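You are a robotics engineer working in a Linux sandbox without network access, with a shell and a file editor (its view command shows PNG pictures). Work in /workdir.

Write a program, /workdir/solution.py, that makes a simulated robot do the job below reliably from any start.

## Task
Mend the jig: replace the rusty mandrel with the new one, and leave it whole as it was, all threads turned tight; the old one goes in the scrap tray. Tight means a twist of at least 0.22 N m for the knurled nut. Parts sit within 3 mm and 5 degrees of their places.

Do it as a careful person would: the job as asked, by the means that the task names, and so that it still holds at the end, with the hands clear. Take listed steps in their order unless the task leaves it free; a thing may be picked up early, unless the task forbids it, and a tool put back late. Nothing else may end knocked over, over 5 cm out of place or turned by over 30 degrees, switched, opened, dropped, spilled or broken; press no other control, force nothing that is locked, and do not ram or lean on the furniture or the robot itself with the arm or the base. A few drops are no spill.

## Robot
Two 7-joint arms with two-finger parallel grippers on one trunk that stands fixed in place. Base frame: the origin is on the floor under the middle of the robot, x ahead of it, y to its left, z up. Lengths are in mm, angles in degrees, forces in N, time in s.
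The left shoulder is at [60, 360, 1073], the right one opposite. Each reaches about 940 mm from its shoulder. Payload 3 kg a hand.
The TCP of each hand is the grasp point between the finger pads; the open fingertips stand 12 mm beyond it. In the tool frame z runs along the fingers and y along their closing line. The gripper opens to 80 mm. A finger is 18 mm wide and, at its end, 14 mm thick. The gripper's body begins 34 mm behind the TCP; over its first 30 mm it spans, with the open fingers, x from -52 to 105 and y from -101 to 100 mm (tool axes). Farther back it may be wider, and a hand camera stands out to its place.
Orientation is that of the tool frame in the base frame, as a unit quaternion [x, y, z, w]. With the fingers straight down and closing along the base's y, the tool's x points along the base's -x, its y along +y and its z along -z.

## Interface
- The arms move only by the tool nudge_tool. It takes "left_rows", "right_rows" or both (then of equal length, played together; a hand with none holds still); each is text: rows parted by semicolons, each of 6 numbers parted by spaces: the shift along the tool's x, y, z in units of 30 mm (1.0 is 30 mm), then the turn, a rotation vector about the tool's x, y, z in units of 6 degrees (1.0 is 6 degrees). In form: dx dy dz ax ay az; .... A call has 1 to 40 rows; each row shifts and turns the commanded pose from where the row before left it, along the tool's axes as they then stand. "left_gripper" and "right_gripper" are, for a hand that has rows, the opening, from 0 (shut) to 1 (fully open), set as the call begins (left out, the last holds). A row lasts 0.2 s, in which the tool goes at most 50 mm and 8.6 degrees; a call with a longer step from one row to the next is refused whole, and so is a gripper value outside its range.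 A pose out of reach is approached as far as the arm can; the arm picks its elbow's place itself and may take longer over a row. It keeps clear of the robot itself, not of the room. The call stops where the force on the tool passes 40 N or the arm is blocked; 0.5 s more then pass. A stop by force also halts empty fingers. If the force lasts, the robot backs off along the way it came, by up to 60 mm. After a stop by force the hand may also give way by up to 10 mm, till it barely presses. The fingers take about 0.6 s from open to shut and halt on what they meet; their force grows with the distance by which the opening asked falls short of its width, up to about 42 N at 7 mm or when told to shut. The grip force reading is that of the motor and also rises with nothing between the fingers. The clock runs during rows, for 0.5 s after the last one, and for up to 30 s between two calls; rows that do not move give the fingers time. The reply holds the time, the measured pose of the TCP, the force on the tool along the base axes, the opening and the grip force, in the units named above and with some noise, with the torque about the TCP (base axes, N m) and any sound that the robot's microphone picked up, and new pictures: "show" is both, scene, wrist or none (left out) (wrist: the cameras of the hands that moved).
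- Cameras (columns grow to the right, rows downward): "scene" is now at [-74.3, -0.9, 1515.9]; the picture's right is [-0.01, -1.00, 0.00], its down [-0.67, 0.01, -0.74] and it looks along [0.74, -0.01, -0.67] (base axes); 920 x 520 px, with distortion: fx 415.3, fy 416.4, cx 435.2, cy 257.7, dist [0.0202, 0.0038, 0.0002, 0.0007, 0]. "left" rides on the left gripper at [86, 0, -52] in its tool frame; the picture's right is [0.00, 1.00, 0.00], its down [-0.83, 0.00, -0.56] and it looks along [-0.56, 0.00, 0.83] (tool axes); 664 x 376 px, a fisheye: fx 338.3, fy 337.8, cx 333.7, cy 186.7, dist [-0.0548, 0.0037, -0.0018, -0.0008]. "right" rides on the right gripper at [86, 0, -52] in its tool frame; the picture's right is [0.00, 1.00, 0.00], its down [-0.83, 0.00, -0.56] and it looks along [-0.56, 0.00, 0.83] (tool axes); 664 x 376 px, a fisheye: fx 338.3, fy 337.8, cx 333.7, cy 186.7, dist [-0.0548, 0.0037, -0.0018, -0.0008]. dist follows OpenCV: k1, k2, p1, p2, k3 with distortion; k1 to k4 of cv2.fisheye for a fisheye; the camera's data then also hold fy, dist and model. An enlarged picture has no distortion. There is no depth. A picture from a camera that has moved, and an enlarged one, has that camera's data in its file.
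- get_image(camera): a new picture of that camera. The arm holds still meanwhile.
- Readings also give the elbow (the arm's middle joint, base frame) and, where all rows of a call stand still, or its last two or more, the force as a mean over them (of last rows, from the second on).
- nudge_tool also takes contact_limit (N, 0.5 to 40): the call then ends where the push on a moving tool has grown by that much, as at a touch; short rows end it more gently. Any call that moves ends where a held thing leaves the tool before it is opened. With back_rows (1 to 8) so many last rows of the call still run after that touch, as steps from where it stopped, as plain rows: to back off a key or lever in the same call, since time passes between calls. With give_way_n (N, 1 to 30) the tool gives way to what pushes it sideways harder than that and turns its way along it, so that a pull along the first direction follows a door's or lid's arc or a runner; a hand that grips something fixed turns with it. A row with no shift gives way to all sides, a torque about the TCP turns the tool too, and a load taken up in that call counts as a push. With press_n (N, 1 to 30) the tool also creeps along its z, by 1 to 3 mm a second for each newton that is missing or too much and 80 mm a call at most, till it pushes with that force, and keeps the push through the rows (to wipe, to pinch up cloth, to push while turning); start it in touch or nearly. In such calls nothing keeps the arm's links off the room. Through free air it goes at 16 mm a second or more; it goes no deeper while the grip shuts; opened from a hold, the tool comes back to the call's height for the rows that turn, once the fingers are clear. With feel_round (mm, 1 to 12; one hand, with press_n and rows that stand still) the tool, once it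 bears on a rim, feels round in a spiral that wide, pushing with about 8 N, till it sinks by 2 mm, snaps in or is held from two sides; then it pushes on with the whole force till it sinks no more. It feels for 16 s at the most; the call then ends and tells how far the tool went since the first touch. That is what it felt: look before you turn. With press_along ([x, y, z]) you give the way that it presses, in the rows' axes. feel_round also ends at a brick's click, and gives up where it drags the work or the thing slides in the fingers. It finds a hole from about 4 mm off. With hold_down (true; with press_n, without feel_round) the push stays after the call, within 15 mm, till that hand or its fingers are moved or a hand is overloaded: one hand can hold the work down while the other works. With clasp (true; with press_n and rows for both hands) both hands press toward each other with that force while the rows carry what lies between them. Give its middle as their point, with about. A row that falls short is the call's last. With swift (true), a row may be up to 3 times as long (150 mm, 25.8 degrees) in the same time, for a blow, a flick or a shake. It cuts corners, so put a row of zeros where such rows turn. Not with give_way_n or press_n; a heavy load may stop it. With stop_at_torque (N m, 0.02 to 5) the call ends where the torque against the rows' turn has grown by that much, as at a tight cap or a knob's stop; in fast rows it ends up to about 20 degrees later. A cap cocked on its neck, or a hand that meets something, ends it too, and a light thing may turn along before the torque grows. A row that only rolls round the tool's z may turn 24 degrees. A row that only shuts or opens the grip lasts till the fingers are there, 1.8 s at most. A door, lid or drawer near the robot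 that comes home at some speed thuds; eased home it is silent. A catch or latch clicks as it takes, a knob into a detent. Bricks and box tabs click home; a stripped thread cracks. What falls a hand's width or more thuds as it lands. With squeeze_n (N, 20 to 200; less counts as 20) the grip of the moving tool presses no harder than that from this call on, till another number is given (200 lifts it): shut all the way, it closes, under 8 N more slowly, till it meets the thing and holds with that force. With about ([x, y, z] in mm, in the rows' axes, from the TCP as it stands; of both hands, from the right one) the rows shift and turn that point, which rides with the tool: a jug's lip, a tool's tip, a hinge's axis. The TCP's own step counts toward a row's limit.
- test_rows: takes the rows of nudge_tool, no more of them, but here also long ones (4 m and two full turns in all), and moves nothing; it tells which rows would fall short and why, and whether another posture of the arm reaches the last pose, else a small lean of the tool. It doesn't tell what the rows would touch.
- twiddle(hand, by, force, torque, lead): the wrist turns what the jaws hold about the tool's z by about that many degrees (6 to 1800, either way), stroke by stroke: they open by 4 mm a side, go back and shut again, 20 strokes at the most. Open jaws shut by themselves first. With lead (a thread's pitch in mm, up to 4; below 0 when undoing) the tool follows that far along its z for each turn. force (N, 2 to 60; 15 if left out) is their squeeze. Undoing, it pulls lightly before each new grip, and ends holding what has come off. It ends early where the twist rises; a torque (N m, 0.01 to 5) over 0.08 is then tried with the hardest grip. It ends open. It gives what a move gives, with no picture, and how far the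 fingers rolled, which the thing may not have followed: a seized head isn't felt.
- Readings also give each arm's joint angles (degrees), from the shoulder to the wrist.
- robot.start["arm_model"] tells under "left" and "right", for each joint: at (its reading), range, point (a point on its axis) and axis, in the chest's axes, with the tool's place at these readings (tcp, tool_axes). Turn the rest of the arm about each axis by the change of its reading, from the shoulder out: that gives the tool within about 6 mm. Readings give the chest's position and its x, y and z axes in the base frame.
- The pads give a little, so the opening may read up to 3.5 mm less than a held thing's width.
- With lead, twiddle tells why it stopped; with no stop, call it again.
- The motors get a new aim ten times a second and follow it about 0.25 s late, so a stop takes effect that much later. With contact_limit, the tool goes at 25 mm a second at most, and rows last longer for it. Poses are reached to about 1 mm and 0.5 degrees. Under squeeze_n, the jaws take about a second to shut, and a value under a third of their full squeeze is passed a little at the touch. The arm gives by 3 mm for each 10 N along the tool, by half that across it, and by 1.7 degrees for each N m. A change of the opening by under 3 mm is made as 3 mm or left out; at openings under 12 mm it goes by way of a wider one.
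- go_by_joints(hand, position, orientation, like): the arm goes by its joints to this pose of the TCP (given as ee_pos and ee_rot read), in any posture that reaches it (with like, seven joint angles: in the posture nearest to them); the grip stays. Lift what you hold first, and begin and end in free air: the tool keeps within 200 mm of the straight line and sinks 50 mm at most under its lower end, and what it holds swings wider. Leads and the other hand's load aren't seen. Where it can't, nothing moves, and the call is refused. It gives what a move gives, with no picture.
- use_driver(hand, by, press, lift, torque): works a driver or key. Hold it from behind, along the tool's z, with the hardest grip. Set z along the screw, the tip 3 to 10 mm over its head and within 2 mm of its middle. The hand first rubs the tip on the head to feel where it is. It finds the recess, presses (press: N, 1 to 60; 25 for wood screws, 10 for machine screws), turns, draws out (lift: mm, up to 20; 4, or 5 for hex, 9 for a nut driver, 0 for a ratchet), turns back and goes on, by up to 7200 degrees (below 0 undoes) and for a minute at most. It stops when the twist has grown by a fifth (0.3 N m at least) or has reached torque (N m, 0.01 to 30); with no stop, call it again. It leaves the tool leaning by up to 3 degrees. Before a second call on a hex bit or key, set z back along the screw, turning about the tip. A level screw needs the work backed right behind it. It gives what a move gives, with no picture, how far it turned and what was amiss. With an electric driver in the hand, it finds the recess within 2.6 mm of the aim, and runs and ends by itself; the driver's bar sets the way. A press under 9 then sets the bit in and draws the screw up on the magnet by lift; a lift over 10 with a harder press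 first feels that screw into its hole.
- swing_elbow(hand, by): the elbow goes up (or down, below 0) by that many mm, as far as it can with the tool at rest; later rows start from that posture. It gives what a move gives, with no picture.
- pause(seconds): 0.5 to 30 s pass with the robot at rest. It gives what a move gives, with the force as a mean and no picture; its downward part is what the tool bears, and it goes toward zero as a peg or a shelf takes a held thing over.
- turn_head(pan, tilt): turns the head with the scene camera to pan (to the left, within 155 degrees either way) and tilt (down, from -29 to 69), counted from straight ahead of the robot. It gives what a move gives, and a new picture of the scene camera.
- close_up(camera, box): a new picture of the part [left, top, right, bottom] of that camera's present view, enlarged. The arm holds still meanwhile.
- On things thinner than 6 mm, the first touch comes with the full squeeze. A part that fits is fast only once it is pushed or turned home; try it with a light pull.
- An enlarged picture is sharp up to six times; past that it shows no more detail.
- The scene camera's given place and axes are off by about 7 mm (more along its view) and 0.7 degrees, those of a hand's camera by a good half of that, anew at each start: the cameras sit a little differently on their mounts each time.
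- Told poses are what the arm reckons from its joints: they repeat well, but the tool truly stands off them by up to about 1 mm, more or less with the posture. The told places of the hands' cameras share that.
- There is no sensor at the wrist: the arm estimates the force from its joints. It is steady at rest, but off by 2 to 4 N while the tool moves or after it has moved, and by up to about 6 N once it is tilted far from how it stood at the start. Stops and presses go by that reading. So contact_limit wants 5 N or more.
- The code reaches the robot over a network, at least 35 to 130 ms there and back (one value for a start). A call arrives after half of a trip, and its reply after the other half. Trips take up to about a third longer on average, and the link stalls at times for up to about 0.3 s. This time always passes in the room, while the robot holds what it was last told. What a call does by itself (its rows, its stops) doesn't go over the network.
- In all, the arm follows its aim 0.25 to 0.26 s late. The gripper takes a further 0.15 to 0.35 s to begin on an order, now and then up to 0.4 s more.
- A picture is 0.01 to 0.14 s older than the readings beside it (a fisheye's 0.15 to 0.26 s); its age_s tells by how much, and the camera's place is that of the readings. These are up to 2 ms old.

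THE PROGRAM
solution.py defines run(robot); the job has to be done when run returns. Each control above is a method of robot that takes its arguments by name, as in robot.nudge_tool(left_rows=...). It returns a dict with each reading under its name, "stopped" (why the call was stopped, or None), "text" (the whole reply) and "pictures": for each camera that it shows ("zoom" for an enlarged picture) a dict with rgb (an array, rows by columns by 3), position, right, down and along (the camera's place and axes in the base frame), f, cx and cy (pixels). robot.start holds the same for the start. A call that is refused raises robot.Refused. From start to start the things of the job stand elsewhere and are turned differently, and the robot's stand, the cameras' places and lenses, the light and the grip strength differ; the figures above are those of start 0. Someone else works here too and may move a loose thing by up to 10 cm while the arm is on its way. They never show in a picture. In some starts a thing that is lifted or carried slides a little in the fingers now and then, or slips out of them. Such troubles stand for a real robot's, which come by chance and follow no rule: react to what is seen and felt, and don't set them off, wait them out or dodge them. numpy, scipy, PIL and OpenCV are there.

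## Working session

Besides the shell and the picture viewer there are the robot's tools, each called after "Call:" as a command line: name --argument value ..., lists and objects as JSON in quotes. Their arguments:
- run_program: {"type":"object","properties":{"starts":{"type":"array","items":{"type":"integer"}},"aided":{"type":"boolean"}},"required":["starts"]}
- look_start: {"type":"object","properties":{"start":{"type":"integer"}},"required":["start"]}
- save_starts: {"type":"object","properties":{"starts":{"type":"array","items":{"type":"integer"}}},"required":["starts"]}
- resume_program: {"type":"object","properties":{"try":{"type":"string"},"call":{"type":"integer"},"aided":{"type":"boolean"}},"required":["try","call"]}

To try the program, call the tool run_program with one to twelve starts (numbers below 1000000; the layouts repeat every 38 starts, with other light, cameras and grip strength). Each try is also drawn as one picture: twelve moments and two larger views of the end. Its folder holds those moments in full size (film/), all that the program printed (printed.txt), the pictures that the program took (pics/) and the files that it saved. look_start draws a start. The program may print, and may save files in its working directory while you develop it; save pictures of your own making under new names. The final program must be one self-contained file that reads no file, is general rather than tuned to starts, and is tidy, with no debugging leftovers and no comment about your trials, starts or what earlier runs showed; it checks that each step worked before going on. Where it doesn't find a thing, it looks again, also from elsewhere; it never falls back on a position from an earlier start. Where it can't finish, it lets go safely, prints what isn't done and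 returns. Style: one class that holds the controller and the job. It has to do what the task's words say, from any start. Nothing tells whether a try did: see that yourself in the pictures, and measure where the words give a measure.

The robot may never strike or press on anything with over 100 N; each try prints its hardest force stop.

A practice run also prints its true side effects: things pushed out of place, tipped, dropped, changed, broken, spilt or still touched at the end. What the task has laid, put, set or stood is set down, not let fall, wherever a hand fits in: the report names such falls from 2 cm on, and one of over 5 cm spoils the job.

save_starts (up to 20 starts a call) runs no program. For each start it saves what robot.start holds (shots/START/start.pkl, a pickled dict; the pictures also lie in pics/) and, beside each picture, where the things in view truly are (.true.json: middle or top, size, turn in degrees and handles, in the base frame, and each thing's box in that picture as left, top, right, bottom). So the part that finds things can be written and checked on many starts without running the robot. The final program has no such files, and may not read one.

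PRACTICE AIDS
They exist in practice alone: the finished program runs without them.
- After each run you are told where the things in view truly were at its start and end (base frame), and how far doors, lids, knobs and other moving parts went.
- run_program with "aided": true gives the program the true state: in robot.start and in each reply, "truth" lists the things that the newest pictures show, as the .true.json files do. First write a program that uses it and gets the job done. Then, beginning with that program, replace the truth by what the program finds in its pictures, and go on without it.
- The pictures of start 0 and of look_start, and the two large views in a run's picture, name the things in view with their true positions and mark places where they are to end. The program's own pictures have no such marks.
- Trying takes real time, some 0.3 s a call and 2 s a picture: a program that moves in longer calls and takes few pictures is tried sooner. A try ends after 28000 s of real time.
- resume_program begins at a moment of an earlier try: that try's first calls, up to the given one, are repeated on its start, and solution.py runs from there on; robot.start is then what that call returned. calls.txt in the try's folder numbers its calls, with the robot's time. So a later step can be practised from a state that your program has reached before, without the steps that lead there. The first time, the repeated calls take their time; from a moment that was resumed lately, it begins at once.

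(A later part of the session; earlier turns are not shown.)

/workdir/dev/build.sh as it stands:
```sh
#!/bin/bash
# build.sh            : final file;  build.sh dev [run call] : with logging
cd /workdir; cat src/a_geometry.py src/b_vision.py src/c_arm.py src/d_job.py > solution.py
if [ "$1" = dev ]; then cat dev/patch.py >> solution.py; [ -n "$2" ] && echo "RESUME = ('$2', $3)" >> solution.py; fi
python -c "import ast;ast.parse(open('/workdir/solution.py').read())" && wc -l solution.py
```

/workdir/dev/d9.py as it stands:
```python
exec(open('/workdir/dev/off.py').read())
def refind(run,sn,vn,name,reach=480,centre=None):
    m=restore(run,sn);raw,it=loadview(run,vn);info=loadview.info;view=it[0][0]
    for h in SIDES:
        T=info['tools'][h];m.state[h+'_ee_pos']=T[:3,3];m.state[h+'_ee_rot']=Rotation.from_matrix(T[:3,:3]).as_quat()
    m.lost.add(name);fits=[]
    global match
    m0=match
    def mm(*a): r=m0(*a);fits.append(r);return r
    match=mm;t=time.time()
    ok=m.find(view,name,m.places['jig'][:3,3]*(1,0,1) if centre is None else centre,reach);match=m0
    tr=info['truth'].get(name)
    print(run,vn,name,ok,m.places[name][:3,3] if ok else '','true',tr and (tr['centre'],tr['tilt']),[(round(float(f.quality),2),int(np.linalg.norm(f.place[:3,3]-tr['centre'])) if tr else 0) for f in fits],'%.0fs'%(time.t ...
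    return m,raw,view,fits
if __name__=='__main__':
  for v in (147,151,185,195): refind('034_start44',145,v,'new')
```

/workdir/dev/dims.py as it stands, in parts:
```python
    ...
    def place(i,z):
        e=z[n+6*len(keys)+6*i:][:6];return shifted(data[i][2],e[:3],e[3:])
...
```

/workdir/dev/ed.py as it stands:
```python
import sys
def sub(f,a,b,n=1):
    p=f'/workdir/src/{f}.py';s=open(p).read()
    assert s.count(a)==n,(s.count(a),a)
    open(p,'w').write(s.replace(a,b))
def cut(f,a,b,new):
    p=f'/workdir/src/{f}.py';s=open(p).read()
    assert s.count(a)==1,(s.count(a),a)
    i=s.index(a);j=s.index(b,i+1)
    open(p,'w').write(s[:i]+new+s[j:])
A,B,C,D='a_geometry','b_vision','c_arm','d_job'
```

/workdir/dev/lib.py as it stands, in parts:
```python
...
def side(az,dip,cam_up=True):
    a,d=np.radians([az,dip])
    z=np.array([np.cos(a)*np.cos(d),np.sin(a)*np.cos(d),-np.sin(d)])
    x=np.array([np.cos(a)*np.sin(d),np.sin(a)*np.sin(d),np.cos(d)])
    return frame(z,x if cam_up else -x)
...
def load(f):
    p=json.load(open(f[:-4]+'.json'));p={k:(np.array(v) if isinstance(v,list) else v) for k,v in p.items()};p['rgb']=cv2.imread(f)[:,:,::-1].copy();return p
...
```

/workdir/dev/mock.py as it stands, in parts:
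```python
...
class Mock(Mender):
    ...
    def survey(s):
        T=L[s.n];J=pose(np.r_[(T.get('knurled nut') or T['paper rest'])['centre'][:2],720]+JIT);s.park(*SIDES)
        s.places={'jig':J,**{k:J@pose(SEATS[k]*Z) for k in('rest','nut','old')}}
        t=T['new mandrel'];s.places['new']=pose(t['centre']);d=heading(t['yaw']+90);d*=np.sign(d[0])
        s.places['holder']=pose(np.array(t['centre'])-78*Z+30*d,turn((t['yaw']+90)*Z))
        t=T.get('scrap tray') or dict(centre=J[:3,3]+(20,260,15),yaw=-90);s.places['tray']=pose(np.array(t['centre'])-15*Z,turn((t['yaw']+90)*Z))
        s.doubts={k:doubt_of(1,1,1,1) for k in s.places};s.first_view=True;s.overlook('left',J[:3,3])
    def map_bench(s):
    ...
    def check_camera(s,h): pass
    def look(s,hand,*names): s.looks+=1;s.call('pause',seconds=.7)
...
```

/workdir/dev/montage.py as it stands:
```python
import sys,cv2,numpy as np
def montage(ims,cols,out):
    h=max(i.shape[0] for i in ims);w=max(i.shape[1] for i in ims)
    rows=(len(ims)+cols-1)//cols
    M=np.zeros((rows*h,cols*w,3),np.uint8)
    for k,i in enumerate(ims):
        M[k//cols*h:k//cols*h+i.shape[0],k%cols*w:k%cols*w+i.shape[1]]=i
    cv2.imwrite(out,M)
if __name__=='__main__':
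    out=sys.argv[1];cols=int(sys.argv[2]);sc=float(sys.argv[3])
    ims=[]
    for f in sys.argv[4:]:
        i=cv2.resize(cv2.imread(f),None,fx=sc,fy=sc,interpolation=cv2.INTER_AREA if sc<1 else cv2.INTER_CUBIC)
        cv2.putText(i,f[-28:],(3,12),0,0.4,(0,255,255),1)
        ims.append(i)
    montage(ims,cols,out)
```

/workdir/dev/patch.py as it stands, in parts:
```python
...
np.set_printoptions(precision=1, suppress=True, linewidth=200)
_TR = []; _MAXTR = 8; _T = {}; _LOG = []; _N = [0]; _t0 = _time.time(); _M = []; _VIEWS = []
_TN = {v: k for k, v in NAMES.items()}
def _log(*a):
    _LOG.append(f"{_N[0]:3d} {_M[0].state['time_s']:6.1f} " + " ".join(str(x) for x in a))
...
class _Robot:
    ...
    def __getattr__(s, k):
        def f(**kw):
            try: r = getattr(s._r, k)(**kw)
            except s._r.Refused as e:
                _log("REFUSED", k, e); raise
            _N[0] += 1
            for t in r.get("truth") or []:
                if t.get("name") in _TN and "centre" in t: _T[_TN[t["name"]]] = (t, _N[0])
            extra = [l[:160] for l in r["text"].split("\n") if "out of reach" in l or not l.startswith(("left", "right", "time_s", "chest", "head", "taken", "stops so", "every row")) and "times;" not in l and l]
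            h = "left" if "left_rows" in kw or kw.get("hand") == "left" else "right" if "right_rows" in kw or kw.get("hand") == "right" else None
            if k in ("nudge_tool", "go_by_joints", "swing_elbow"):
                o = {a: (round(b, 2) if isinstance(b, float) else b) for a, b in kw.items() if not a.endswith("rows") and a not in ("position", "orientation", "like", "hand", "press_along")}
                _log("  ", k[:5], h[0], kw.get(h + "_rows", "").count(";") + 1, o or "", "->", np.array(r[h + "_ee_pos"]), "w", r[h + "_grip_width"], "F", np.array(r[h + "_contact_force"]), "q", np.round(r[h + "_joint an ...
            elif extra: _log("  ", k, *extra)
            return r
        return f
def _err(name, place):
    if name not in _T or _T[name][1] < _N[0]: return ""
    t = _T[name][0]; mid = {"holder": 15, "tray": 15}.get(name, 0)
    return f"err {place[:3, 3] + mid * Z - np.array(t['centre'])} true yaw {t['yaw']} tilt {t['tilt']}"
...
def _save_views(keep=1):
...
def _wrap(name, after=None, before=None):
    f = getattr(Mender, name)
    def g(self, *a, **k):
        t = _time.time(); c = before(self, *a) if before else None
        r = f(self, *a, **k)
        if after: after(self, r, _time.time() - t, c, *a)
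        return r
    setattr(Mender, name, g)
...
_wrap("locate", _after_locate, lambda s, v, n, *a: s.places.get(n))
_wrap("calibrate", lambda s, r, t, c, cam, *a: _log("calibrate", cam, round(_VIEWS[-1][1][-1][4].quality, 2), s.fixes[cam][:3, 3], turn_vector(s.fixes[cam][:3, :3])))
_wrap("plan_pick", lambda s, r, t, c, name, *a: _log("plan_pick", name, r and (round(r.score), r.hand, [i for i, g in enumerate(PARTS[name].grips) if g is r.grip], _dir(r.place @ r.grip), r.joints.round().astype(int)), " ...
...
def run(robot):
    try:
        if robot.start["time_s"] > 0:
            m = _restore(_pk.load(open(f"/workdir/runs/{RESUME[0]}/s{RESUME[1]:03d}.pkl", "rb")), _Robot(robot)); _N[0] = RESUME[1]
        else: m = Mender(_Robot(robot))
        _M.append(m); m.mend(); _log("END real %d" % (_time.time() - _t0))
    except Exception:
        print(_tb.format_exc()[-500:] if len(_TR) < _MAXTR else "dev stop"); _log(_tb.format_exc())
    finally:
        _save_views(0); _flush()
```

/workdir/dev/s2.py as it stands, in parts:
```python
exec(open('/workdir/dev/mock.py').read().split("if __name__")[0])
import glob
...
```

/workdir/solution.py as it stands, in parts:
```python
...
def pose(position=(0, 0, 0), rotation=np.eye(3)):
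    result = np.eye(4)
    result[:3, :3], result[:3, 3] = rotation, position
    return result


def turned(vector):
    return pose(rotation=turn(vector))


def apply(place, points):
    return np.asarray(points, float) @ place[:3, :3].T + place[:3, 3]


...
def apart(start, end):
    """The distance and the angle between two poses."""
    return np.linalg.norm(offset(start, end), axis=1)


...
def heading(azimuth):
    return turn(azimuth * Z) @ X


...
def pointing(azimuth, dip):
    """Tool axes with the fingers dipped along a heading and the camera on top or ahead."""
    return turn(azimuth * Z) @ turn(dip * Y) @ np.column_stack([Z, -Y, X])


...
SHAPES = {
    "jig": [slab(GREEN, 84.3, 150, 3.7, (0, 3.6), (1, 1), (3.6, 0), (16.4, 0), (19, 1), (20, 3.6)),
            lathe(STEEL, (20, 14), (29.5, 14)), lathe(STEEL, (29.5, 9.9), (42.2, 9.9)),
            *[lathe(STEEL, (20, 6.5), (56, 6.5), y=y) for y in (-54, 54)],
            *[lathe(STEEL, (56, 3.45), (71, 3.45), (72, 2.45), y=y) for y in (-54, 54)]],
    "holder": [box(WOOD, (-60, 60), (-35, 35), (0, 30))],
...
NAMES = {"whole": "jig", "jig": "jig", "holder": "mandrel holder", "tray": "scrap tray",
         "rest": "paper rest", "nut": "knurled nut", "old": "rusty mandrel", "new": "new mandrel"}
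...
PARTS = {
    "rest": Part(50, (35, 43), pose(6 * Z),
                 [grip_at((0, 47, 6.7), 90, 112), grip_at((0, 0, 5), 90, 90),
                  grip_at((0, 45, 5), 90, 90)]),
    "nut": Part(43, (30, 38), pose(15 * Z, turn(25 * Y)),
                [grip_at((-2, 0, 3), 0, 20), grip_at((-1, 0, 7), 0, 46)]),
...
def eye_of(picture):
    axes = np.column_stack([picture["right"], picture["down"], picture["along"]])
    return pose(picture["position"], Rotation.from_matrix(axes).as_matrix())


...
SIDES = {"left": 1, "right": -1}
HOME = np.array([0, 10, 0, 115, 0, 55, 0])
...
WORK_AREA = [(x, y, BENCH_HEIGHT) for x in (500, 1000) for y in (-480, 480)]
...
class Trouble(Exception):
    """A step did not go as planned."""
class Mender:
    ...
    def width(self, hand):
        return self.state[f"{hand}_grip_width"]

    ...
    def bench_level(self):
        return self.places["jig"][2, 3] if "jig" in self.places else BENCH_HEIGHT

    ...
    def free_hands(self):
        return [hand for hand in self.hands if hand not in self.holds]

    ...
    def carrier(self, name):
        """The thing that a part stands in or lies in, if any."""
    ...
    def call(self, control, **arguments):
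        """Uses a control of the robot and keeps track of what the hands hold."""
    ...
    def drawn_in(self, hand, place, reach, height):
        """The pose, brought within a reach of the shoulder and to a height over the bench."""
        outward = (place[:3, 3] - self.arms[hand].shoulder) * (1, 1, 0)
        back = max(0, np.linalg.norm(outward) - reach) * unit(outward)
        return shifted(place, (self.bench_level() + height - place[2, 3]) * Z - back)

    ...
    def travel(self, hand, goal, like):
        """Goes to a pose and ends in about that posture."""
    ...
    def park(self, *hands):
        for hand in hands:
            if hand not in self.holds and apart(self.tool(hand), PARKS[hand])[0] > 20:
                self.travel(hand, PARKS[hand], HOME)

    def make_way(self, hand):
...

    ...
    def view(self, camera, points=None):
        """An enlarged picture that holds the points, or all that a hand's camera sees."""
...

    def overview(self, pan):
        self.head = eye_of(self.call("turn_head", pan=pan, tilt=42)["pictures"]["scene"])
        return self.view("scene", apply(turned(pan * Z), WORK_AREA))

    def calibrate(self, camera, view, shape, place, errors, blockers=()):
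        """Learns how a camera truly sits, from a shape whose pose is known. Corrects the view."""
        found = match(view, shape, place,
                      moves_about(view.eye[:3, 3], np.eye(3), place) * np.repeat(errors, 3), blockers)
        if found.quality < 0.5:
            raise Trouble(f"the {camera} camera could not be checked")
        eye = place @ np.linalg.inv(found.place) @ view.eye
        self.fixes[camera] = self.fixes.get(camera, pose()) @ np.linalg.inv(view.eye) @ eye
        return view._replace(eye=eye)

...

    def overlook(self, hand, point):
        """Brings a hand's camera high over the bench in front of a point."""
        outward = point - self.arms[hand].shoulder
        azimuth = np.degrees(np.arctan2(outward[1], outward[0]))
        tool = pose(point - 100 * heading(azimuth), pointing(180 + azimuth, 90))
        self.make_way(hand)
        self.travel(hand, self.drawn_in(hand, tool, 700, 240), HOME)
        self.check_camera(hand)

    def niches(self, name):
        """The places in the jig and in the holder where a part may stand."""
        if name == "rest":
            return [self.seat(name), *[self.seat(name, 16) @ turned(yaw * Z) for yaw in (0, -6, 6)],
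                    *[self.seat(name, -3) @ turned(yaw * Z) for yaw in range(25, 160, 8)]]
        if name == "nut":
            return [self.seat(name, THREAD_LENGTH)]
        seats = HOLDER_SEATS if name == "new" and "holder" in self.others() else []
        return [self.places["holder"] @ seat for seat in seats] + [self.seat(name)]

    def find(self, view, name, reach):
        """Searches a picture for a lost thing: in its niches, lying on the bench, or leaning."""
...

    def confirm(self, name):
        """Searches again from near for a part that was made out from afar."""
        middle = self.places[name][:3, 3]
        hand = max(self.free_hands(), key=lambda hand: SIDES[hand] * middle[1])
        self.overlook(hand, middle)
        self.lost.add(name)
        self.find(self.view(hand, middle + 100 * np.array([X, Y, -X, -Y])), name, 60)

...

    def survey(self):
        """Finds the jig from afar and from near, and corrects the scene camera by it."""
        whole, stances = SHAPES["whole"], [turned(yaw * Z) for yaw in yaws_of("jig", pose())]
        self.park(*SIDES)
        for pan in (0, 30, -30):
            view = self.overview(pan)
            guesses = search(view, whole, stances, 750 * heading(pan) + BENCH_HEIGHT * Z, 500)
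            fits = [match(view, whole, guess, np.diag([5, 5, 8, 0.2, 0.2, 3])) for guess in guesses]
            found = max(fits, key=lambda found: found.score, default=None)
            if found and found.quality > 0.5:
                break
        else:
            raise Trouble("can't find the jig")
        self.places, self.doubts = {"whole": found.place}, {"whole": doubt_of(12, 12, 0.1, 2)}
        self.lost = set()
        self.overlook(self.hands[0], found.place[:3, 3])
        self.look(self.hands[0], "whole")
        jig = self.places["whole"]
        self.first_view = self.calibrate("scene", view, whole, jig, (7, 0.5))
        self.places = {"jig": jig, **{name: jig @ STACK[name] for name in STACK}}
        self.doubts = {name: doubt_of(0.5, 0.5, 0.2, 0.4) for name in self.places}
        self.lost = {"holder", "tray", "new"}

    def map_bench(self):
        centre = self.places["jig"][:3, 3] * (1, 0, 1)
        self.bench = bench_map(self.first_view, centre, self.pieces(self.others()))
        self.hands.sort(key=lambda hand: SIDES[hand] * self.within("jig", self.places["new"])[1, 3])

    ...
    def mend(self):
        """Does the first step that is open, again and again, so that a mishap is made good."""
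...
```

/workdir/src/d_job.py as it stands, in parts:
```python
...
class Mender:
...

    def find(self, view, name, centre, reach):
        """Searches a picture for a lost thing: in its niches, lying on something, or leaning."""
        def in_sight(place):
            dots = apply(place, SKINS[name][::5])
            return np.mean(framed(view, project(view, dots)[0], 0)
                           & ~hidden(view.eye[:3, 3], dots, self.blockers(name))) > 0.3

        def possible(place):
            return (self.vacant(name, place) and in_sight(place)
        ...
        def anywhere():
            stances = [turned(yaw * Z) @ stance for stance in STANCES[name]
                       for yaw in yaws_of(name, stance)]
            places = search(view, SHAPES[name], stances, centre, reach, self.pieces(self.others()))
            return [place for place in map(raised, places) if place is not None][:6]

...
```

View /tmp/a.png

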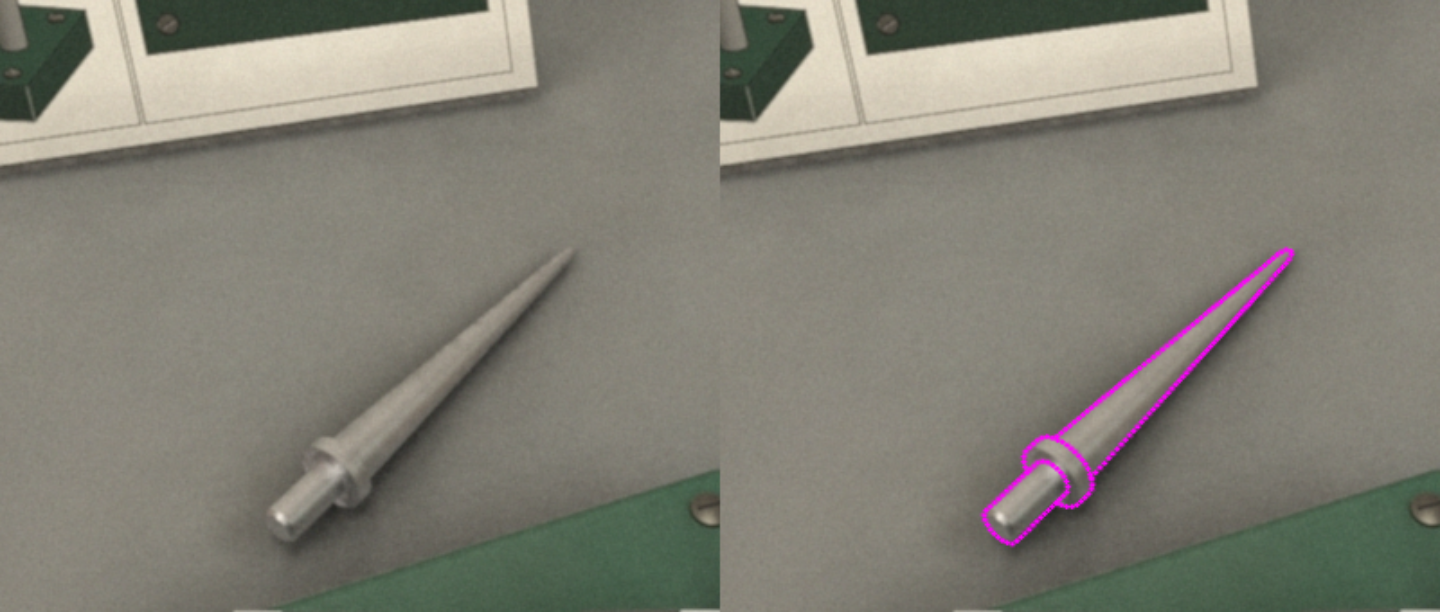

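```bash
cd /workdir && cat > /tmp/e.py <<'EOF'
exec(open('/workdir/dev/ed.py').read())
cut(D,'''    def confirm(self, name)''','''    def survey(self)''','''    def square(self, camera, centre, half):
        """An enlarged picture of a square of the bench, with its centre and half its side."""
        corners = itertools.product((-half, half), (-half, half), (0, 60))
        return self.view(camera, centre + np.array(list(corners))), centre, half

    def ground_under(self, name):
        return np.r_[self.places[name][:2, 3], self.bench_level()]

    def squares(self, name):
        """Pictures from one place after another: round where a thing was last, then all over."""
        middle = self.ground_under("jig") * (1, 0, 1)
        centres = [middle + y * Y for y in (0, -280, 280)]
        if name in self.places:
            centres.insert(0, self.ground_under(name))
            yield self.square(self.active, centres[0], 90)
        else:
            yield self.first_view, middle, 480
        self.park(*SIDES)
        self.turn_head(0)
        for centre in centres:
            yield self.square("scene", centre, 180)
        for centre in centres:
            yield self.square(self.overlook(centre), centre, 180)

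    def find_lost(self):
        """Searches for the lost things. A loose part has to be seen a second time, from above."""
        for name in [name for name in NAMES if name in self.lost]:
            for square in self.squares(name):
                if self.find(name, *square) and name in PARTS and self.carrier(name) in (None, "tray"):
                    centre = self.ground_under(name)
                    square = self.square(self.overlook(centre), centre, 90)
                    self.lost.add(name)
                    self.find(name, *square)
                if name not in self.lost:
                    break
        if self.lost:
            raise Trouble("can't find the " + " and the ".join(NAMES[name] for name in self.lost))

''')
sub(D,"def find(self, view, name, centre, reach):","def find(self, name, view, centre, half):")
sub(D,"stances, centre, reach, self.pieces","stances, centre, half, self.pieces")
cut(D,'''    def overlook(self''','''    def niches''','''    def overlook(self, point, hand=None):
        """Brings a camera high over the bench in front of a point, and tells whose it is."""
        hand = hand or max(self.free_hands(), key=lambda hand: SIDES[hand] * point[1])
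        outward = point - self.arms[hand].shoulder
        azimuth = np.degrees(np.arctan2(outward[1], outward[0]))
        tool = pose(point - 100 * heading(azimuth), pointing(180 + azimuth, 90))
        self.make_way(hand)
        self.travel(hand, self.drawn_in(hand, tool, 700, 240), HOME)
        self.check_camera(hand)
        return hand

''')
cut(D,'''    def overview(self''','''    def calibrate''','''    def turn_head(self, pan):
        self.head = eye_of(self.call("turn_head", pan=pan, tilt=42)["pictures"]["scene"])

    def overview(self, pan):
        self.turn_head(pan)
        return self.view("scene", apply(turned(pan * Z), WORK_AREA))

''')
sub(D,'''        self.overlook(self.hands[0], found.place[:3, 3])
        self.look(self.hands[0], "whole")''','''        self.look(self.overlook(found.place[:3, 3], self.hands[0]), "whole")''')
sub(D,'''        centre = self.places["jig"][:3, 3] * (1, 0, 1)
        self.bench =''','''        centre = self.ground_under("jig") * (1, 0, 1)
        self.bench =''')
EOF
python /tmp/e.py
python - <<'EOF'
p='/workdir/dev/mock.py';s=open(p).read();s=s.replace("s.overlook('left',J[:3,3])","s.overlook(J[:3,3],'left')");open(p,'w').write(s)
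p='/workdir/dev/d9.py';s=open(p).read();s=s.replace("m.find(view,name,","m.find(name,view,");open(p,'w').write(s)
p='/workdir/dev/patch.py';s=open(p).read()
s=s.replace('''        def f(**kw):
            try:''','''        def f(**kw):
            if k == "nudge_tool" and DROPS and "contact_limit" not in kw and "press_n" not in kw:
                h = "left" if "left_rows" in kw else "right"; hold = _M[0].holds.get(h)
                if hold:
                    if id(hold.first) not in _ARM:
                        _CNT[hold.name] += 1; _KEEP.append(hold.first)
                        _ARM[id(hold.first)] = _PLAN.get((hold.name, _CNT[hold.name]), 1e9)
                    rows = kw[h + "_rows"].split(";"); left = _ARM[id(hold.first)]
                    _ARM[id(hold.first)] -= len(rows)
                    if 0 < left <= len(rows):
                        _ARM[id(hold.first)] = 1e9; w = _M[0].width(h)
                        f(**{h + "_rows": ";".join(rows[:left])}); _log("INJECT", hold.name, left)
                        f(**{h + "_rows": "0 0 0 0 0 0", h + "_gripper": (w + 10) / 80})
                        r = dict(f(**{h + "_rows": "0 0 0 0 0 0"})); r["stopped"] = "injected"; r[h + "_grip_width"] = 0.0
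                        return r
            try:''')
s=s.replace("_TR = []; _MAXTR","DROPS = []; _ARM = {}; _CNT = Counter(); _PLAN = {}; _KEEP = []\n_TR = []; _MAXTR")
s=s.replace('''        _M.append(m); m.mend()''','''        _rng = np.random.default_rng(int(abs(robot.start["left_ee_pos"][0] * 10 + robot.start["right_ee_pos"][1] * 1000)))
        for name, k, p, lo, hi in DROPS:
            if _rng.random() < p: _PLAN[name, k] = int(_rng.integers(lo, hi))
        _M.append(m); _log("PLAN", _PLAN); m.mend()''')
s=s.replace('''_wrap("calibrate"''','''_wrap("locate_held", lambda s, r, t, c, view, h: (_log("held", s.holds[h].name, [round(float(i[4].quality), 2) for i in _VIEWS[-1][1] if i[0] is SHAPES[s.holds[h].name]], "moved", apart(c, s.places[s.holds[h].name]), _err(s.holds[h].name, s.places[s.holds[h].name])), _save_views()), lambda s, v, h: s.places[s.holds[h].name])
_wrap("calibrate"''',1)
open(p,'w').write(s)
EOF
dev/build.sh dev; echo 'DROPS = [("rest",1,.5,6,24),("nut",1,.6,12,30),("new",1,.9,3,18)]; _MAXTR = 14' >> solution.py; OMP_NUM_THREADS=1 python dev/mock.py 5
```

```text
1752 solution.py
5 399s cpu 17s sw 3 slack -9 looks 32: 
```

Call:
run_program --starts '[55,56,57,59,63,64]' --aided true

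```text
start 55: the program ran to its end; ended at 667 s after 310 calls; force stops 0; side effects: none; picture: runs/035_start55/film.png
truly, at the start (base frame, mm): new mandrel middle [809.0, -287.0, 798.0], turned -98.0 degrees; paper rest middle [785.0, -30.0, 782.0], turned -90.0 degrees; knurled nut middle [785.0, -30.0, 764.0], turned -90.0 degrees; rusty mandrel middle [785.0, -30.0, 810.0], turned -90.0 degrees; scrap tray top [738.0, 261.0, 724.0], turned -58.0 degrees; scrap tray middle [738.0, 261.0, 735.0], turned -58.0 degrees; mandrel holder middle [838.0, -291.0, 735.0], turned -98.0 degrees
truly, at the end (base frame, mm): new mandrel middle [785.0, -30.0, 810.0], turned -97.0 degrees; paper rest middle [785.0, -31.0, 782.0], turned -90.0 degrees; knurled nut middle [785.0, -30.0, 764.0], turned -86.0 degrees; rusty mandrel middle [739.0, 263.0, 730.0], turned -50.0 degrees; scrap tray top [738.0, 262.0, 724.0], turned -58.0 degrees; scrap tray middle [738.0, 262.0, 735.0], turned -58.0 degrees; top plate middle [680.0, 580.0, 732.0], turned -90.0 degrees; catch tray middle [795.0, 535.0, 731.0], turned -90.0 degrees; mandrel holder middle [826.0, -244.0, 735.0], turned -122.0 degrees; thumb nut middle [655.0, 687.0, 728.0], turned -90.0 degrees; hand wheel middle [787.0, 660.0, 747.0], turned 112.0 degrees; thumb nut middle [713.0, 687.0, 728.0], turned -90.0 degrees
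252 s: the new mandrel slipped out of the fingers
534 s: the rusty mandrel slipped out of the fingers
The jig is mended, and the rusty mandrel lies in the scrap tray.

start 56: the program ran to its end; ended at 1326 s after 366 calls; force stops 0; side effects: rol nut on the floor; rol rest on the floor; picture: runs/035_start56/film.png
truly, at the start (base frame, mm): new mandrel middle [609.0, -252.0, 798.0], turned -121.0 degrees; paper rest middle [735.0, -30.0, 782.0], turned -90.0 degrees; knurled nut middle [735.0, -30.0, 764.0], turned -90.0 degrees; rusty mandrel middle [735.0, -30.0, 810.0], turned -90.0 degrees; scrap tray top [800.0, 154.0, 724.0], turned -96.0 degrees; mandrel holder middle [635.0, -268.0, 735.0], turned -121.0 degrees; scrap tray middle [800.0, 154.0, 735.0], turned -96.0 degrees
truly, at the end (base frame, mm): new mandrel middle [609.0, -252.0, 798.0], turned -121.0 degrees; paper rest middle [865.0, -281.0, 6.0], turned 160.0 degrees; knurled nut middle [152.0, -332.0, 8.0], turned -70.0 degrees; rusty mandrel middle [735.0, -31.0, 810.0], turned -90.0 degrees; scrap tray top [800.0, 154.0, 724.0], turned -96.0 degrees; mandrel holder middle [635.0, -268.0, 735.0], turned -121.0 degrees; catch tray middle [745.0, 535.0, 731.0], turned -90.0 degrees; top plate middle [630.0, 580.0, 732.0], turned -90.0 degrees; hand wheel middle [737.0, 660.0, 747.0], turned 112.0 degrees; scrap tray middle [800.0, 154.0, 735.0], turned -96.0 degrees; thumb nut middle [605.0, 687.0, 728.0], turned -90.0 degrees; thumb nut middle [663.0, 687.0, 728.0], turned -90.0 degrees; steel roller middle [800.0, 652.0, 743.0], turned 5.0 degrees; roller rest middle [795.0, 660.0, 732.0], turned -90.0 degrees
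61 s: the paper rest slipped out of the fingers
347 s: can't find the paper rest
703 s: the knurled nut slipped out of the fingers
839 s: can't find the knurled nut
950 s: can't find the knurled nut
1060 s: can't find the knurled nut
1184 s: can't find the knurled nut
1315 s: can't find the knurled nut
Not done, and what depends on it: find all the things.

start 57: the program ran to its end; ended at 771 s after 390 calls; force stops 2, the hardest at 40 N; side effects: none; picture: runs/035_start57/film.png
truly, at the start (base frame, mm): new mandrel middle [822.0, -206.0, 798.0], turned -124.0 degrees; paper rest middle [785.0, -30.0, 782.0], turned -90.0 degrees; knurled nut middle [785.0, -30.0, 764.0], turned -90.0 degrees; rusty mandrel middle [785.0, -30.0, 810.0], turned -90.0 degrees; scrap tray top [808.0, 254.0, 724.0], turned -75.0 degrees; scrap tray middle [808.0, 254.0, 735.0], turned -75.0 degrees; mandrel holder middle [847.0, -223.0, 735.0], turned -124.0 degrees
truly, at the end (base frame, mm): new mandrel middle [785.0, -30.0, 810.0], turned -124.0 degrees; paper rest middle [785.0, -30.0, 782.0], turned -90.0 degrees; knurled nut middle [785.0, -30.0, 764.0], turned 67.0 degrees; rusty mandrel middle [787.0, 249.0, 730.0], turned -76.0 degrees; scrap tray top [809.0, 257.0, 724.0], turned -75.0 degrees; top plate middle [680.0, 580.0, 732.0], turned -90.0 degrees; scrap tray middle [809.0, 257.0, 735.0], turned -75.0 degrees; catch tray middle [795.0, 535.0, 731.0], turned -90.0 degrees; mandrel holder middle [847.0, -223.0, 735.0], turned -124.0 degrees; thumb nut middle [655.0, 687.0, 728.0], turned -90.0 degrees; hand wheel middle [787.0, 660.0, 747.0], turned 112.0 degrees; thumb nut middle [713.0, 687.0, 728.0], turned -90.0 degrees
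239 s: the knurled nut slipped out of the fingers
355 s: the new mandrel caught on the way to its seat
367 s: the new mandrel caught on the way to its seat
419 s: no hand can take the knurled nut
439 s: no hand can take the knurled nut
460 s: no hand can take the knurled nut
482 s: no hand can take the knurled nut
526 s: the knurled nut is not where it was expected
The jig is mended, and the rusty mandrel lies in the scrap tray.

start 59: the program ran to its end; ended at 740 s after 367 calls; force stops 4, the hardest at 40 N; side effects: none; picture: runs/035_start59/film.png
truly, at the start (base frame, mm): new mandrel middle [821.0, -276.0, 798.0], turned -71.0 degrees; paper rest middle [735.0, -30.0, 782.0], turned -90.0 degrees; knurled nut middle [735.0, -30.0, 764.0], turned -90.0 degrees; rusty mandrel middle [735.0, -30.0, 810.0], turned -90.0 degrees; scrap tray top [763.0, 164.0, 724.0], turned -64.0 degrees; scrap tray middle [763.0, 164.0, 735.0], turned -64.0 degrees; mandrel holder middle [850.0, -266.0, 735.0], turned -71.0 degrees; top plate middle [630.0, 580.0, 732.0], turned -90.0 degrees; catch tray middle [745.0, 535.0, 731.0], turned -90.0 degrees
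truly, at the end (base frame, mm): new mandrel middle [735.0, -30.0, 810.0], turned -45.0 degrees; paper rest middle [735.0, -30.0, 782.0], turned -90.0 degrees; knurled nut middle [735.0, -30.0, 764.0], turned -128.0 degrees; rusty mandrel middle [766.0, 164.0, 730.0], turned 116.0 degrees; scrap tray top [763.0, 164.0, 724.0], turned -64.0 degrees; catch tray middle [745.0, 535.0, 731.0], turned -90.0 degrees; top plate middle [630.0, 580.0, 732.0], turned -90.0 degrees; mandrel holder middle [850.0, -266.0, 735.0], turned -71.0 degrees; scrap tray middle [763.0, 164.0, 735.0], turned -64.0 degrees; hand wheel middle [737.0, 660.0, 747.0], turned 112.0 degrees; thumb nut middle [605.0, 687.0, 728.0], turned -90.0 degrees; thumb nut middle [663.0, 687.0, 728.0], turned -90.0 degrees; steel roller middle [800.0, 652.0, 743.0], turned 5.0 degrees; roller rest middle [795.0, 660.0, 732.0], turned -90.0 degrees
55 s: the paper rest is not where it was expected
96 s: the paper rest is not where it was expected
140 s: the paper rest is not where it was expected
703 s: the paper rest is not where it was expected
The jig is mended, and the rusty mandrel lies in the scrap tray.

start 63: the program ran to its end; ended at 685 s after 329 calls; force stops 2, the hardest at 47 N; side effects: none; picture: runs/035_start63/film.png
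truly, at the start (base frame, mm): new mandrel middle [771.0, -209.0, 798.0], turned -110.0 degrees; paper rest middle [735.0, -30.0, 782.0], turned -90.0 degrees; knurled nut middle [735.0, -30.0, 764.0], turned -90.0 degrees; rusty mandrel middle [735.0, -30.0, 810.0], turned -90.0 degrees; scrap tray top [696.0, 222.0, 724.0], turned -97.0 degrees; scrap tray middle [696.0, 222.0, 735.0], turned -97.0 degrees; mandrel holder middle [800.0, -219.0, 735.0], turned -110.0 degrees
truly, at the end (base frame, mm): new mandrel middle [735.0, -30.0, 810.0], turned -127.0 degrees; paper rest middle [735.0, -30.0, 782.0], turned -90.0 degrees; knurled nut middle [735.0, -30.0, 764.0], turned 167.0 degrees; rusty mandrel middle [697.0, 222.0, 730.0], turned -98.0 degrees; scrap tray top [696.0, 222.0, 724.0], turned -97.0 degrees; scrap tray middle [696.0, 222.0, 735.0], turned -97.0 degrees; catch tray middle [745.0, 535.0, 731.0], turned -90.0 degrees; top plate middle [630.0, 580.0, 732.0], turned -90.0 degrees; mandrel holder middle [800.0, -219.0, 735.0], turned -110.0 degrees; hand wheel middle [737.0, 660.0, 747.0], turned 112.0 degrees; thumb nut middle [605.0, 687.0, 728.0], turned -90.0 degrees; thumb nut middle [663.0, 687.0, 728.0], turned -90.0 degrees; steel roller middle [800.0, 652.0, 743.0], turned 5.0 degrees; roller rest middle [795.0, 660.0, 732.0], turned -90.0 degrees
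69 s: the paper rest slipped out of the fingers
344 s: the new mandrel slipped out of the fingers
The jig is mended, and the rusty mandrel lies in the scrap tray.

start 64: the program ran to its end; ended at 412 s after 76 calls; force stops 0; side effects: none; picture: runs/035_start64/film.png
truly, at the start (base frame, mm): new mandrel middle [607.0, -261.0, 798.0], turned -100.0 degrees; paper rest middle [735.0, -30.0, 782.0], turned -90.0 degrees; knurled nut middle [735.0, -30.0, 764.0], turned -90.0 degrees; rusty mandrel middle [735.0, -30.0, 810.0], turned -90.0 degrees; scrap tray top [761.0, 259.0, 724.0], turned -104.0 degrees; mandrel holder middle [637.0, -266.0, 735.0], turned -100.0 degrees; scrap tray middle [761.0, 259.0, 735.0], turned -104.0 degrees
truly, at the end (base frame, mm): new mandrel middle [607.0, -261.0, 798.0], turned -100.0 degrees; paper rest middle [796.0, -4.0, 736.0], turned -90.0 degrees; knurled nut middle [735.0, -30.0, 764.0], turned -90.0 degrees; rusty mandrel middle [735.0, -30.0, 810.0], turned -90.0 degrees; scrap tray top [761.0, 259.0, 724.0], turned -104.0 degrees; mandrel holder middle [637.0, -266.0, 735.0], turned -100.0 degrees; scrap tray middle [761.0, 259.0, 735.0], turned -104.0 degrees; catch tray middle [745.0, 535.0, 731.0], turned -90.0 degrees; top plate middle [630.0, 580.0, 732.0], turned -90.0 degrees; hand wheel middle [737.0, 660.0, 747.0], turned 112.0 degrees; thumb nut middle [605.0, 687.0, 728.0], turned -90.0 degrees; thumb nut middle [663.0, 687.0, 728.0], turned -90.0 degrees; steel roller middle [800.0, 652.0, 743.0], turned 5.0 degrees; roller rest middle [795.0, 660.0, 732.0], turned -90.0 degrees
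65 s: the paper rest slipped out of the fingers
110 s: no hand can take the paper rest
176 s: no hand can take the paper rest
243 s: no hand can take the paper rest
309 s: no hand can take the paper rest
376 s: no hand can take the paper rest
Not done, and what depends on it: lay the paper rest aside.
```

```bash
cd /workdir && cat > dev/lg.sh <<'EOF'
#!/bin/bash
# lg.sh run from to [pattern]
awk -v a=$2 -v b=$3 '$1+0>=a && $1+0<=b' runs/$1/log.txt | grep -E "${4:-.}" | grep -v "swing\|===== recover\|FAIL \[\] " | sed 's/ sd \[[^]]*\]//; s/ q \[[^]]*\]//; s/ real [0-9]*//; s/; the commanded.*//; s/the force on the tool changed by as much as was asked/TOUCH/; s/\[ */[/g; s/  */ /g; s/, array(.*//; s/0\.0, //g' | cut -c1-${W:-200}
EOF
chmod +x dev/lg.sh; dev/lg.sh 035_start59 20 75 "locate|TROUBLE|held|plan"; echo; grep -n "PLAN\|INJECT" runs/035_start55/log.txt; dev/lg.sh 035_start55 118 175
```

```text
 22 49.3 locate jig OK [1.0] [736.3 -32.8 718.9] tilt 0.7 yaw -0.6 moved [1.9 0.6] 
 22 49.3 locate rest OK [0.7] [736.2 -32.5 780.8] tilt 0.7 yaw 179.4 moved [0.4 0.1] err [1.2 -2.5 -1.2] true yaw -90.0 tilt 0
 22 49.3 plan_pick rest (79, 'right', [0], 'z[0 36 -93] x[-1 -93 -36]'
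 27 55.3 locate jig OK [0.97] [735.8 -32.5 719.5] tilt 0.7 yaw -0.6 moved [0.8 0.1] 
 27 55.3 locate rest FAIL [0.54] [735.0, -3782.0]
 27 55.3 TROUBLE the paper rest is not where it was expected
 32 62.8 locate rest OK [0.69, 0.0] [736.1 -32.4 780.8] tilt 0.8 yaw -0.6 moved [0.9 180. ] err [1.1 -2.4 -1.2] true yaw -90.0 tilt 0
 32 62.8 plan_pick rest (73, 'right', [0], 'z[1 36 -93] x[-1 -93 -36]'
 36 90.4 locate jig OK [0.99] [736.2 -33.2 719. ] tilt 0.9 yaw -0.6 moved [0.9 0.1] 
 36 90.4 locate rest OK [0.7] [736.1 -32.7 780.8] tilt 0.7 yaw 179.4 moved [0.7 0.2] err [1.1 -2.7 -1.2] true yaw -90.0 tilt 0
 36 90.4 plan_pick rest (80, 'right', [0], 'z[1 36 -93] x[-1 -93 -36]'
 41 96.5 locate jig OK [0.97] [735.9 -32.2 719.4] tilt 0.8 yaw -0.6 moved [1.1 0.1] 
 41 96.5 locate rest FAIL [0.53] [735.0, -3782.0]
 41 96.5 TROUBLE the paper rest is not where it was expected
 46 104.2 locate rest OK [0.69, 0.0] [736. -32.3 780.8] tilt 0.7 yaw -0.6 moved [0.7 180. ] err [1. -2.3 -1.2] true yaw -90.0 tilt 0
 46 104.2 plan_pick rest (82, 'right', [0], 'z[1 36 -93] x[-1 -93 -36]'
 50 132.3 locate jig OK [0.95] [737. -32.7 718.2] tilt 0.8 yaw -0.6 moved [1.7 0. ] 
 50 132.3 locate rest OK [0.65] [736.9 -31.9 779.8] tilt 0.6 yaw 179.4 moved [0.9 0.1] err [1.9 -1.9 -2.2] true yaw -90.0 tilt 0
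 50 132.3 plan_pick rest (95, 'right', [0], 'z[1 36 -93] x[-1 -93 -36]'
 55 139.9 locate jig OK [0.98] [735.8 -32.2 719.3] tilt 0.8 yaw -0.6 moved [1.7 0. ] 
 55 139.9 locate rest FAIL [0.54] [735.0, -3782.0]
 55 139.9 TROUBLE the paper rest is not where it was expected
 60 147.5 locate rest OK [0.69, 0.0] [735.9 -32.2 780.6] tilt 0.8 yaw -0.6 moved [0.9 180. ] err [0.9 -2.2 -1.4] true yaw -90.0 tilt 0
 60 147.5 plan_pick rest (93, 'left', [0], 'z[0 -39 -92] x[1 92 -39]'
 66 182.4 locate jig OK [0.95] [733.4 -31.8 721.4] tilt 0.3 yaw -0.4 moved [3.2 0.5] 
 66 182.4 locate rest OK [0.96] [733.6 -31.3 783.1] tilt 0.3 yaw -0.3 moved [1.2 0.3] err [-1.4 -1.3 1.1] true yaw -90.0 tilt 0
 66 182.4 plan_pick rest (87, 'left', [0], 'z[0 -38 -93] x[0 93 -38]'
 71 187.9 locate jig OK [0.98] [733.7 -31.2 721.4] tilt 0.2 yaw -0.3 moved [0.8 0.2] 
 71 187.9 locate rest OK [0.96] [734.1 -30.9 783. ] tilt 0.3 yaw -0.2 moved [0.2 0.2] err [-0.9 -0.9 1. ] true yaw -90.0 tilt 0
 74 194.8 plan_held rest (44, 12

1:  0    0.0 PLAN {('new', 1): 14}
117:117  245.8 INJECT new 14
118 245.8 nudge r 1 {'right_gripper': 0.23} -> [788.8 -123.3 881.9] w 18.2 F [0.1 -1. -1.3]
119 245.8 nudge r 1 -> [788.7 -123.3 881.8] w 18.2 F [0. -1. -1.3]
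119 251.7 TROUBLE the new mandrel slipped out of the fingers
120 254.3 ===== find_lost
122 255.4 locate new FAIL [0.0] [792.0, -125.0, 786.0]
122 255.4 locate new OK [0.77, 0.4, 0.38, 0.54, 0.89, 0.77, 0.81, 0.0] [791.7 -125.9 784.7] tilt 1.0 yaw 3.5 moved [88.8 26.8] err [-0.3 -0.9 -1.3] true yaw -57.0 tilt 0
124 255.4 nudge r 26 -> [696.4 -156.2 961. ] w 18.2 F [-1.3 -0.3 -0.4]
126 272.0 locate new FAIL [0.0] [792.0, -125.0, 786.0]
126 272.0 locate new FAIL [0.51, 0.53, 0.49, 0.53, 0.56, 0.51, 0.56, 0.53, 0.53, 0.57, 0.55, 0.52] [792.0, -125.0, 786.0]
128 272.0 nudge r 11 -> [619.4 -380.3 1019. ] w 18.2 F [-0.4 0.9 0.5]
130 290.3 locate new FAIL [0.0] [792.0, -125.0, 786.0]
130 290.3 locate new OK [0.43, 0.49, 0.76, 0.49, 0.45, 0.48, 0.5, 0.68, 0.76, 0.45, 0.47, 0.5] [785.7 -124.4 786.9] tilt 0.2 yaw -0.4 moved [6.6 4. ] err [-6.3 0.6 0.9] true yaw -57.0 tilt 0
132 290.3 nudge r 11 -> [690.5 -155.3 960.5] w 18.2 F [-1.3 0.5 0.4]
134 306.5 locate new FAIL [0.0] [792.0, -125.0, 786.0]
134 306.5 locate new OK [0.6, 0.83, 0.56, 0.51, 0.57, 0.56, 0.6, 0.83, 0.57, 0.49, 0.53, 0.44] [788. -126.6 786.5] tilt 1.5 yaw -0.6 moved [3.2 1.3] err [-4. -1.6 0.5] true yaw -57.0 tilt 0
134 306.5 ===== fit_mandrel
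134 306.5 plan_pick new (98, 'right', [0], 'z[26 96 -7] x[0 7 100]'
136 306.5 nudge r 24 -> [760.3 -224.2 871.5] w 18.2 F [-3.7 1.7 1.5]
138 328.9 locate new OK [0.95] [791.3 -124.5 786. ] tilt 0.8 yaw 76.8 moved [3.9 2. ] err [-0.7 0.5 0. ] true yaw -57.0 tilt 0
138 328.9 plan_pick new (98, 'right', [1], 'z[0 96 -26] x[-1 26 96]'
139 328.9 nudge r 1 {'right_gripper': 0.38} -> [760.4 -224.2 871.6] w 30.2 F [-3.7 1.7 1.5]
141 331.5 nudge r 7 -> [791.3 -169.8 806.5] w 30.2 F [-3.6 0.9 0.8]
143 334.9 locate new OK [0.94] [790.6 -124.1 786.8] tilt 0.6 yaw 90.3 moved [1.1 0.4] err [-1.4 0.9 0.8] true yaw -57.0 tilt 0
144 334.9 nudge r 1 -> [791.4 -170. 807.5] w 30.2 F [-3.2 1.3 0.3]
145 336.2 nudge r 15 {'contact_limit': 8} -> [791.2 -126.4 795.1] w 30.2 F [-3.6 1.4 2.2]
146 339.8 nudge r 1 {'right_gripper': 0.0} -> [791.3 -126.5 795.1] w 8.0 F [-3.5 1.4 2.7]
146 341.1 plan_held new (44, 0
148 341.1 nudge r 18 -> [782.8 -32.8 877.7] w 8.0 F [-2.8 0.6 -0.1]
151 348.3 locate jig OK [0.83] [784.8 -30. 720.4] tilt 0.4 yaw 0.2 moved [1.3 0.5] 
151 348.3 held new [0.81, 0.82] moved [2.6 0.5] err [-1.6 0.3 2.5] true yaw -96.0 tilt 1
152 348.3 nudge r 1 -> [785.9 -29.9 877.5] w 8.0 F [-4.4 0.2 0.6]
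153 351.1 nudge r 7 {'contact_limit': 7} -> [785.9 -30. 845.9] w 8.0 F [-2.5 0.3 1.5]
155 354.2 locate jig OK [0.88] [784.8 -30.1 720.4] tilt 0.4 yaw 0.2 moved [0.1 0. ] 
155 354.2 held new [0.88] moved [0.5 0.3] err [-0.8 0.1 2.8] true yaw -96.0 tilt 1
156 354.2 nudge r 1 -> [785.7 -30.1 841.9] w 8.0 F [-1.9 1. 1.9]
157 355.9 nudge r 17 {'contact_limit': 6} -> [786. -29.9 821.7] w 8.0 F [-4. 0.6 2.3] stopped in row 17 (right hand): TOUCH
159 361.1 locate jig OK [0.89] [784.7 -30.3 720.2] tilt 0.3 yaw 0.3 moved [0.3 0.1] 
159 361.1 held new [0.91] moved [1.1 0.1] err [-2.2 -0.7 2.7] true yaw -96.0 tilt 2
160 361.1 nudge r 1 {'right_gripper': 0.24} -> [786. -29.9 821.7] w 19.0 F [-4.5 0.6 2.2]
161 362.9 nudge r 5 -> [757.8 -62.5 833.6] w 19.0 F [-1.6 1.4 1.5]
163 365.7 locate jig OK [0.89] [784.6 -30.6 720.5] tilt 0.3 yaw -0.1 moved [0.4 0.4] 
163 365.7 locate new OK [0.81] [784.2 -30.1 810.6] tilt 0.3 yaw 50.0 moved [0.2 0.3] err [-0.8 -0.1 0.6] true yaw -96.0 tilt 0
163 365.7 ===== put_nut_on
165 365.7 nudge r 25 -> [620.2 -380. 1020.1] w 19.0 F [-0.3 2. 1.4]
165 373.0 plan_held nut (32, 12
167 373.0 nudge l 29 -> [777.7 -29.5 914.6] w 35.5 F [3.9 1.7 -2.2]
169 381.1 locate jig OK [0.75] [785.4 -32.7 720.9] tilt 0.2 yaw 0.2 moved [2.3 0.4] 
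169 381.1 held nut [0.89] moved [3.3 0.7] err [1.6 -2.5 -1.3] true yaw -55.0 tilt 1
170 381.1 nudge l 1 -> [779.7 -29.5 913.6] w 35.5 F [5.3 2.8 -1.8]
171 383.0 nudge l 21 {'contact_limit': 7} -> [779.6 -29.7 811.6] w 35.2 F [5.3 5. -1.2]
173 388.9 locate jig OK [0.89] [785.3 -32.9 721.1] tilt 0.5 yaw -0.1 moved [0.4 0.5] 
173 388.9 held nut [0.92] moved [1.4 5.7] err [1. -2.9 0.2] true yaw -56.0 tilt 2
174 388.9 nudge l 2 -> [780.1 -29.9 806.6] w 35.2 F [4. 4.2 -1.6]
175 390.8 nudge l 15 {'contact_limit': 6} -> [779.8 -29.7 784.6] w 35.2 F [4.4 3. -0.7]
```

```bash
cd /workdir && cat > dev/tr.py <<'EOF'
import pickle,sys,glob,numpy as np
run=sys.argv[1];last={}
for f in sorted(glob.glob(f'/workdir/runs/{run}/v*.pkl')):
    info=pickle.load(open(f,'rb'))[4]
    for k,t in info['truth'].items():
        if k in sys.argv[2:] and (k not in last or np.linalg.norm(np.subtract(t['centre'],last[k][0]))>3):
            print(f[-8:-4],k,t['centre'],t['yaw'],t['tilt'],'prev seen',last.get(k,(0,0))[1])
        last[k]=(t['centre'],f[-8:-4])
EOF
python dev/tr.py 035_start55 holder new; dev/lg.sh 035_start55 100 118; cd runs/035_start59;  python ../../dev/montage.py /tmp/a.jpg 2 0.9 v022.jpg v027.jpg
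```

```text
v006 new [809.0, -287.0, 798.0] -98.0 0 prev seen 0
v006 holder [838.0, -291.0, 735.0] -98.0 0 prev seen 0
v122 new [792.0, -125.0, 786.0] -57.0 0 prev seen v112
v122 holder [826.0, -244.0, 735.0] -122.0 0 prev seen v112
v151 new [784.0, -31.0, 866.0] -96.0 1 prev seen v143
v155 new [786.0, -29.0, 834.0] -96.0 1 prev seen v151
v159 new [787.0, -29.0, 810.0] -96.0 2 prev seen v155
100 220.8 nudge r 1 {'right_gripper': 0.24} -> [628.6 -9.1 733.5] w 19.0 F [-1.5 0.8 2.3]
101 222.0 nudge r 5 -> [628.9 -16.7 777.6] w 19.0 F [-1.7 0.9 0. ]
103 224.7 locate old OK [0.88] [626.4 -4.1 726.3] tilt 92.3 yaw 93.8 moved [1.6 1.8] err [-0.6 -2.1 0.3] true yaw 180.0 tilt 94
103 224.7 ===== fit_mandrel
103 224.7 plan_pick new (90, 'right', [0], 'z[57 -82 -9] x[5 -7 100]'
105 224.7 nudge r 19 -> [728.8 -178.4 850.3] w 19.0 F [1.9 -0.2 -1.8]
107 231.8 locate holder OK [1.0] [838.2 -293.7 720.1] tilt 0.0 yaw -7.6 moved [2.8 0.1] err [0.2 -2.7 0.1] true yaw -98.0 tilt 0
107 231.8 locate new OK [0.85] [808.5 -289.7 798.1] tilt 0.0 yaw -55.2 moved [0. 0.3] err [-0.5 -2.7 0.1] true yaw -98.0 tilt 0
107 231.8 plan_pick new (90, 'right', [0], 'z[57 -82 -9] x[5 -7 100]'
108 231.8 nudge r 1 {'right_gripper': 0.38} -> [728.8 -178.4 850.2] w 30.0 F [1.9 -0.1 -1.7]
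110 235.1 nudge r 7 -> [778.9 -252.1 809.4] w 30.0 F [2.5 0.2 -0.2]
112 238.4 locate holder OK [1.0] [838. -292.8 720.4] tilt 0.1 yaw -7.6 moved [1. 0.1] err [-0. -1.8 0.4] true yaw -98.0 tilt 0
112 238.4 locate new OK [0.84] [808.4 -288.7 798.4] tilt 0.0 yaw -55.0 moved [0. 0.1] err [-0.6 -1.7 0.4] true yaw -98.0 tilt 0
113 238.4 nudge r 1 -> [779.1 -250.9 810.3] w 30.0 F [1.9 -0.8 -1.1]
114 240.9 nudge r 15 {'contact_limit': 8} -> [804.4 -287.9 806.4] w 30.0 F [1.5 0.6 -1.6]
115 244.6 nudge r 1 {'right_gripper': 0.0} -> [804.6 -287.6 806.4] w 8.0 F [2.5 1. -1.7]
115 245.8 plan_held new (44, 0
117 245.8 nudge r 14 -> [788.7 -123.3 881.8] w 5.2 F [0. -1.1 -2. ]
117 245.8 INJECT new 14
118 245.8 nudge r 1 {'right_gripper': 0.23} -> [788.8 -123.3 881.9] w 18.2 F [0.1 -1. -1.3]
```

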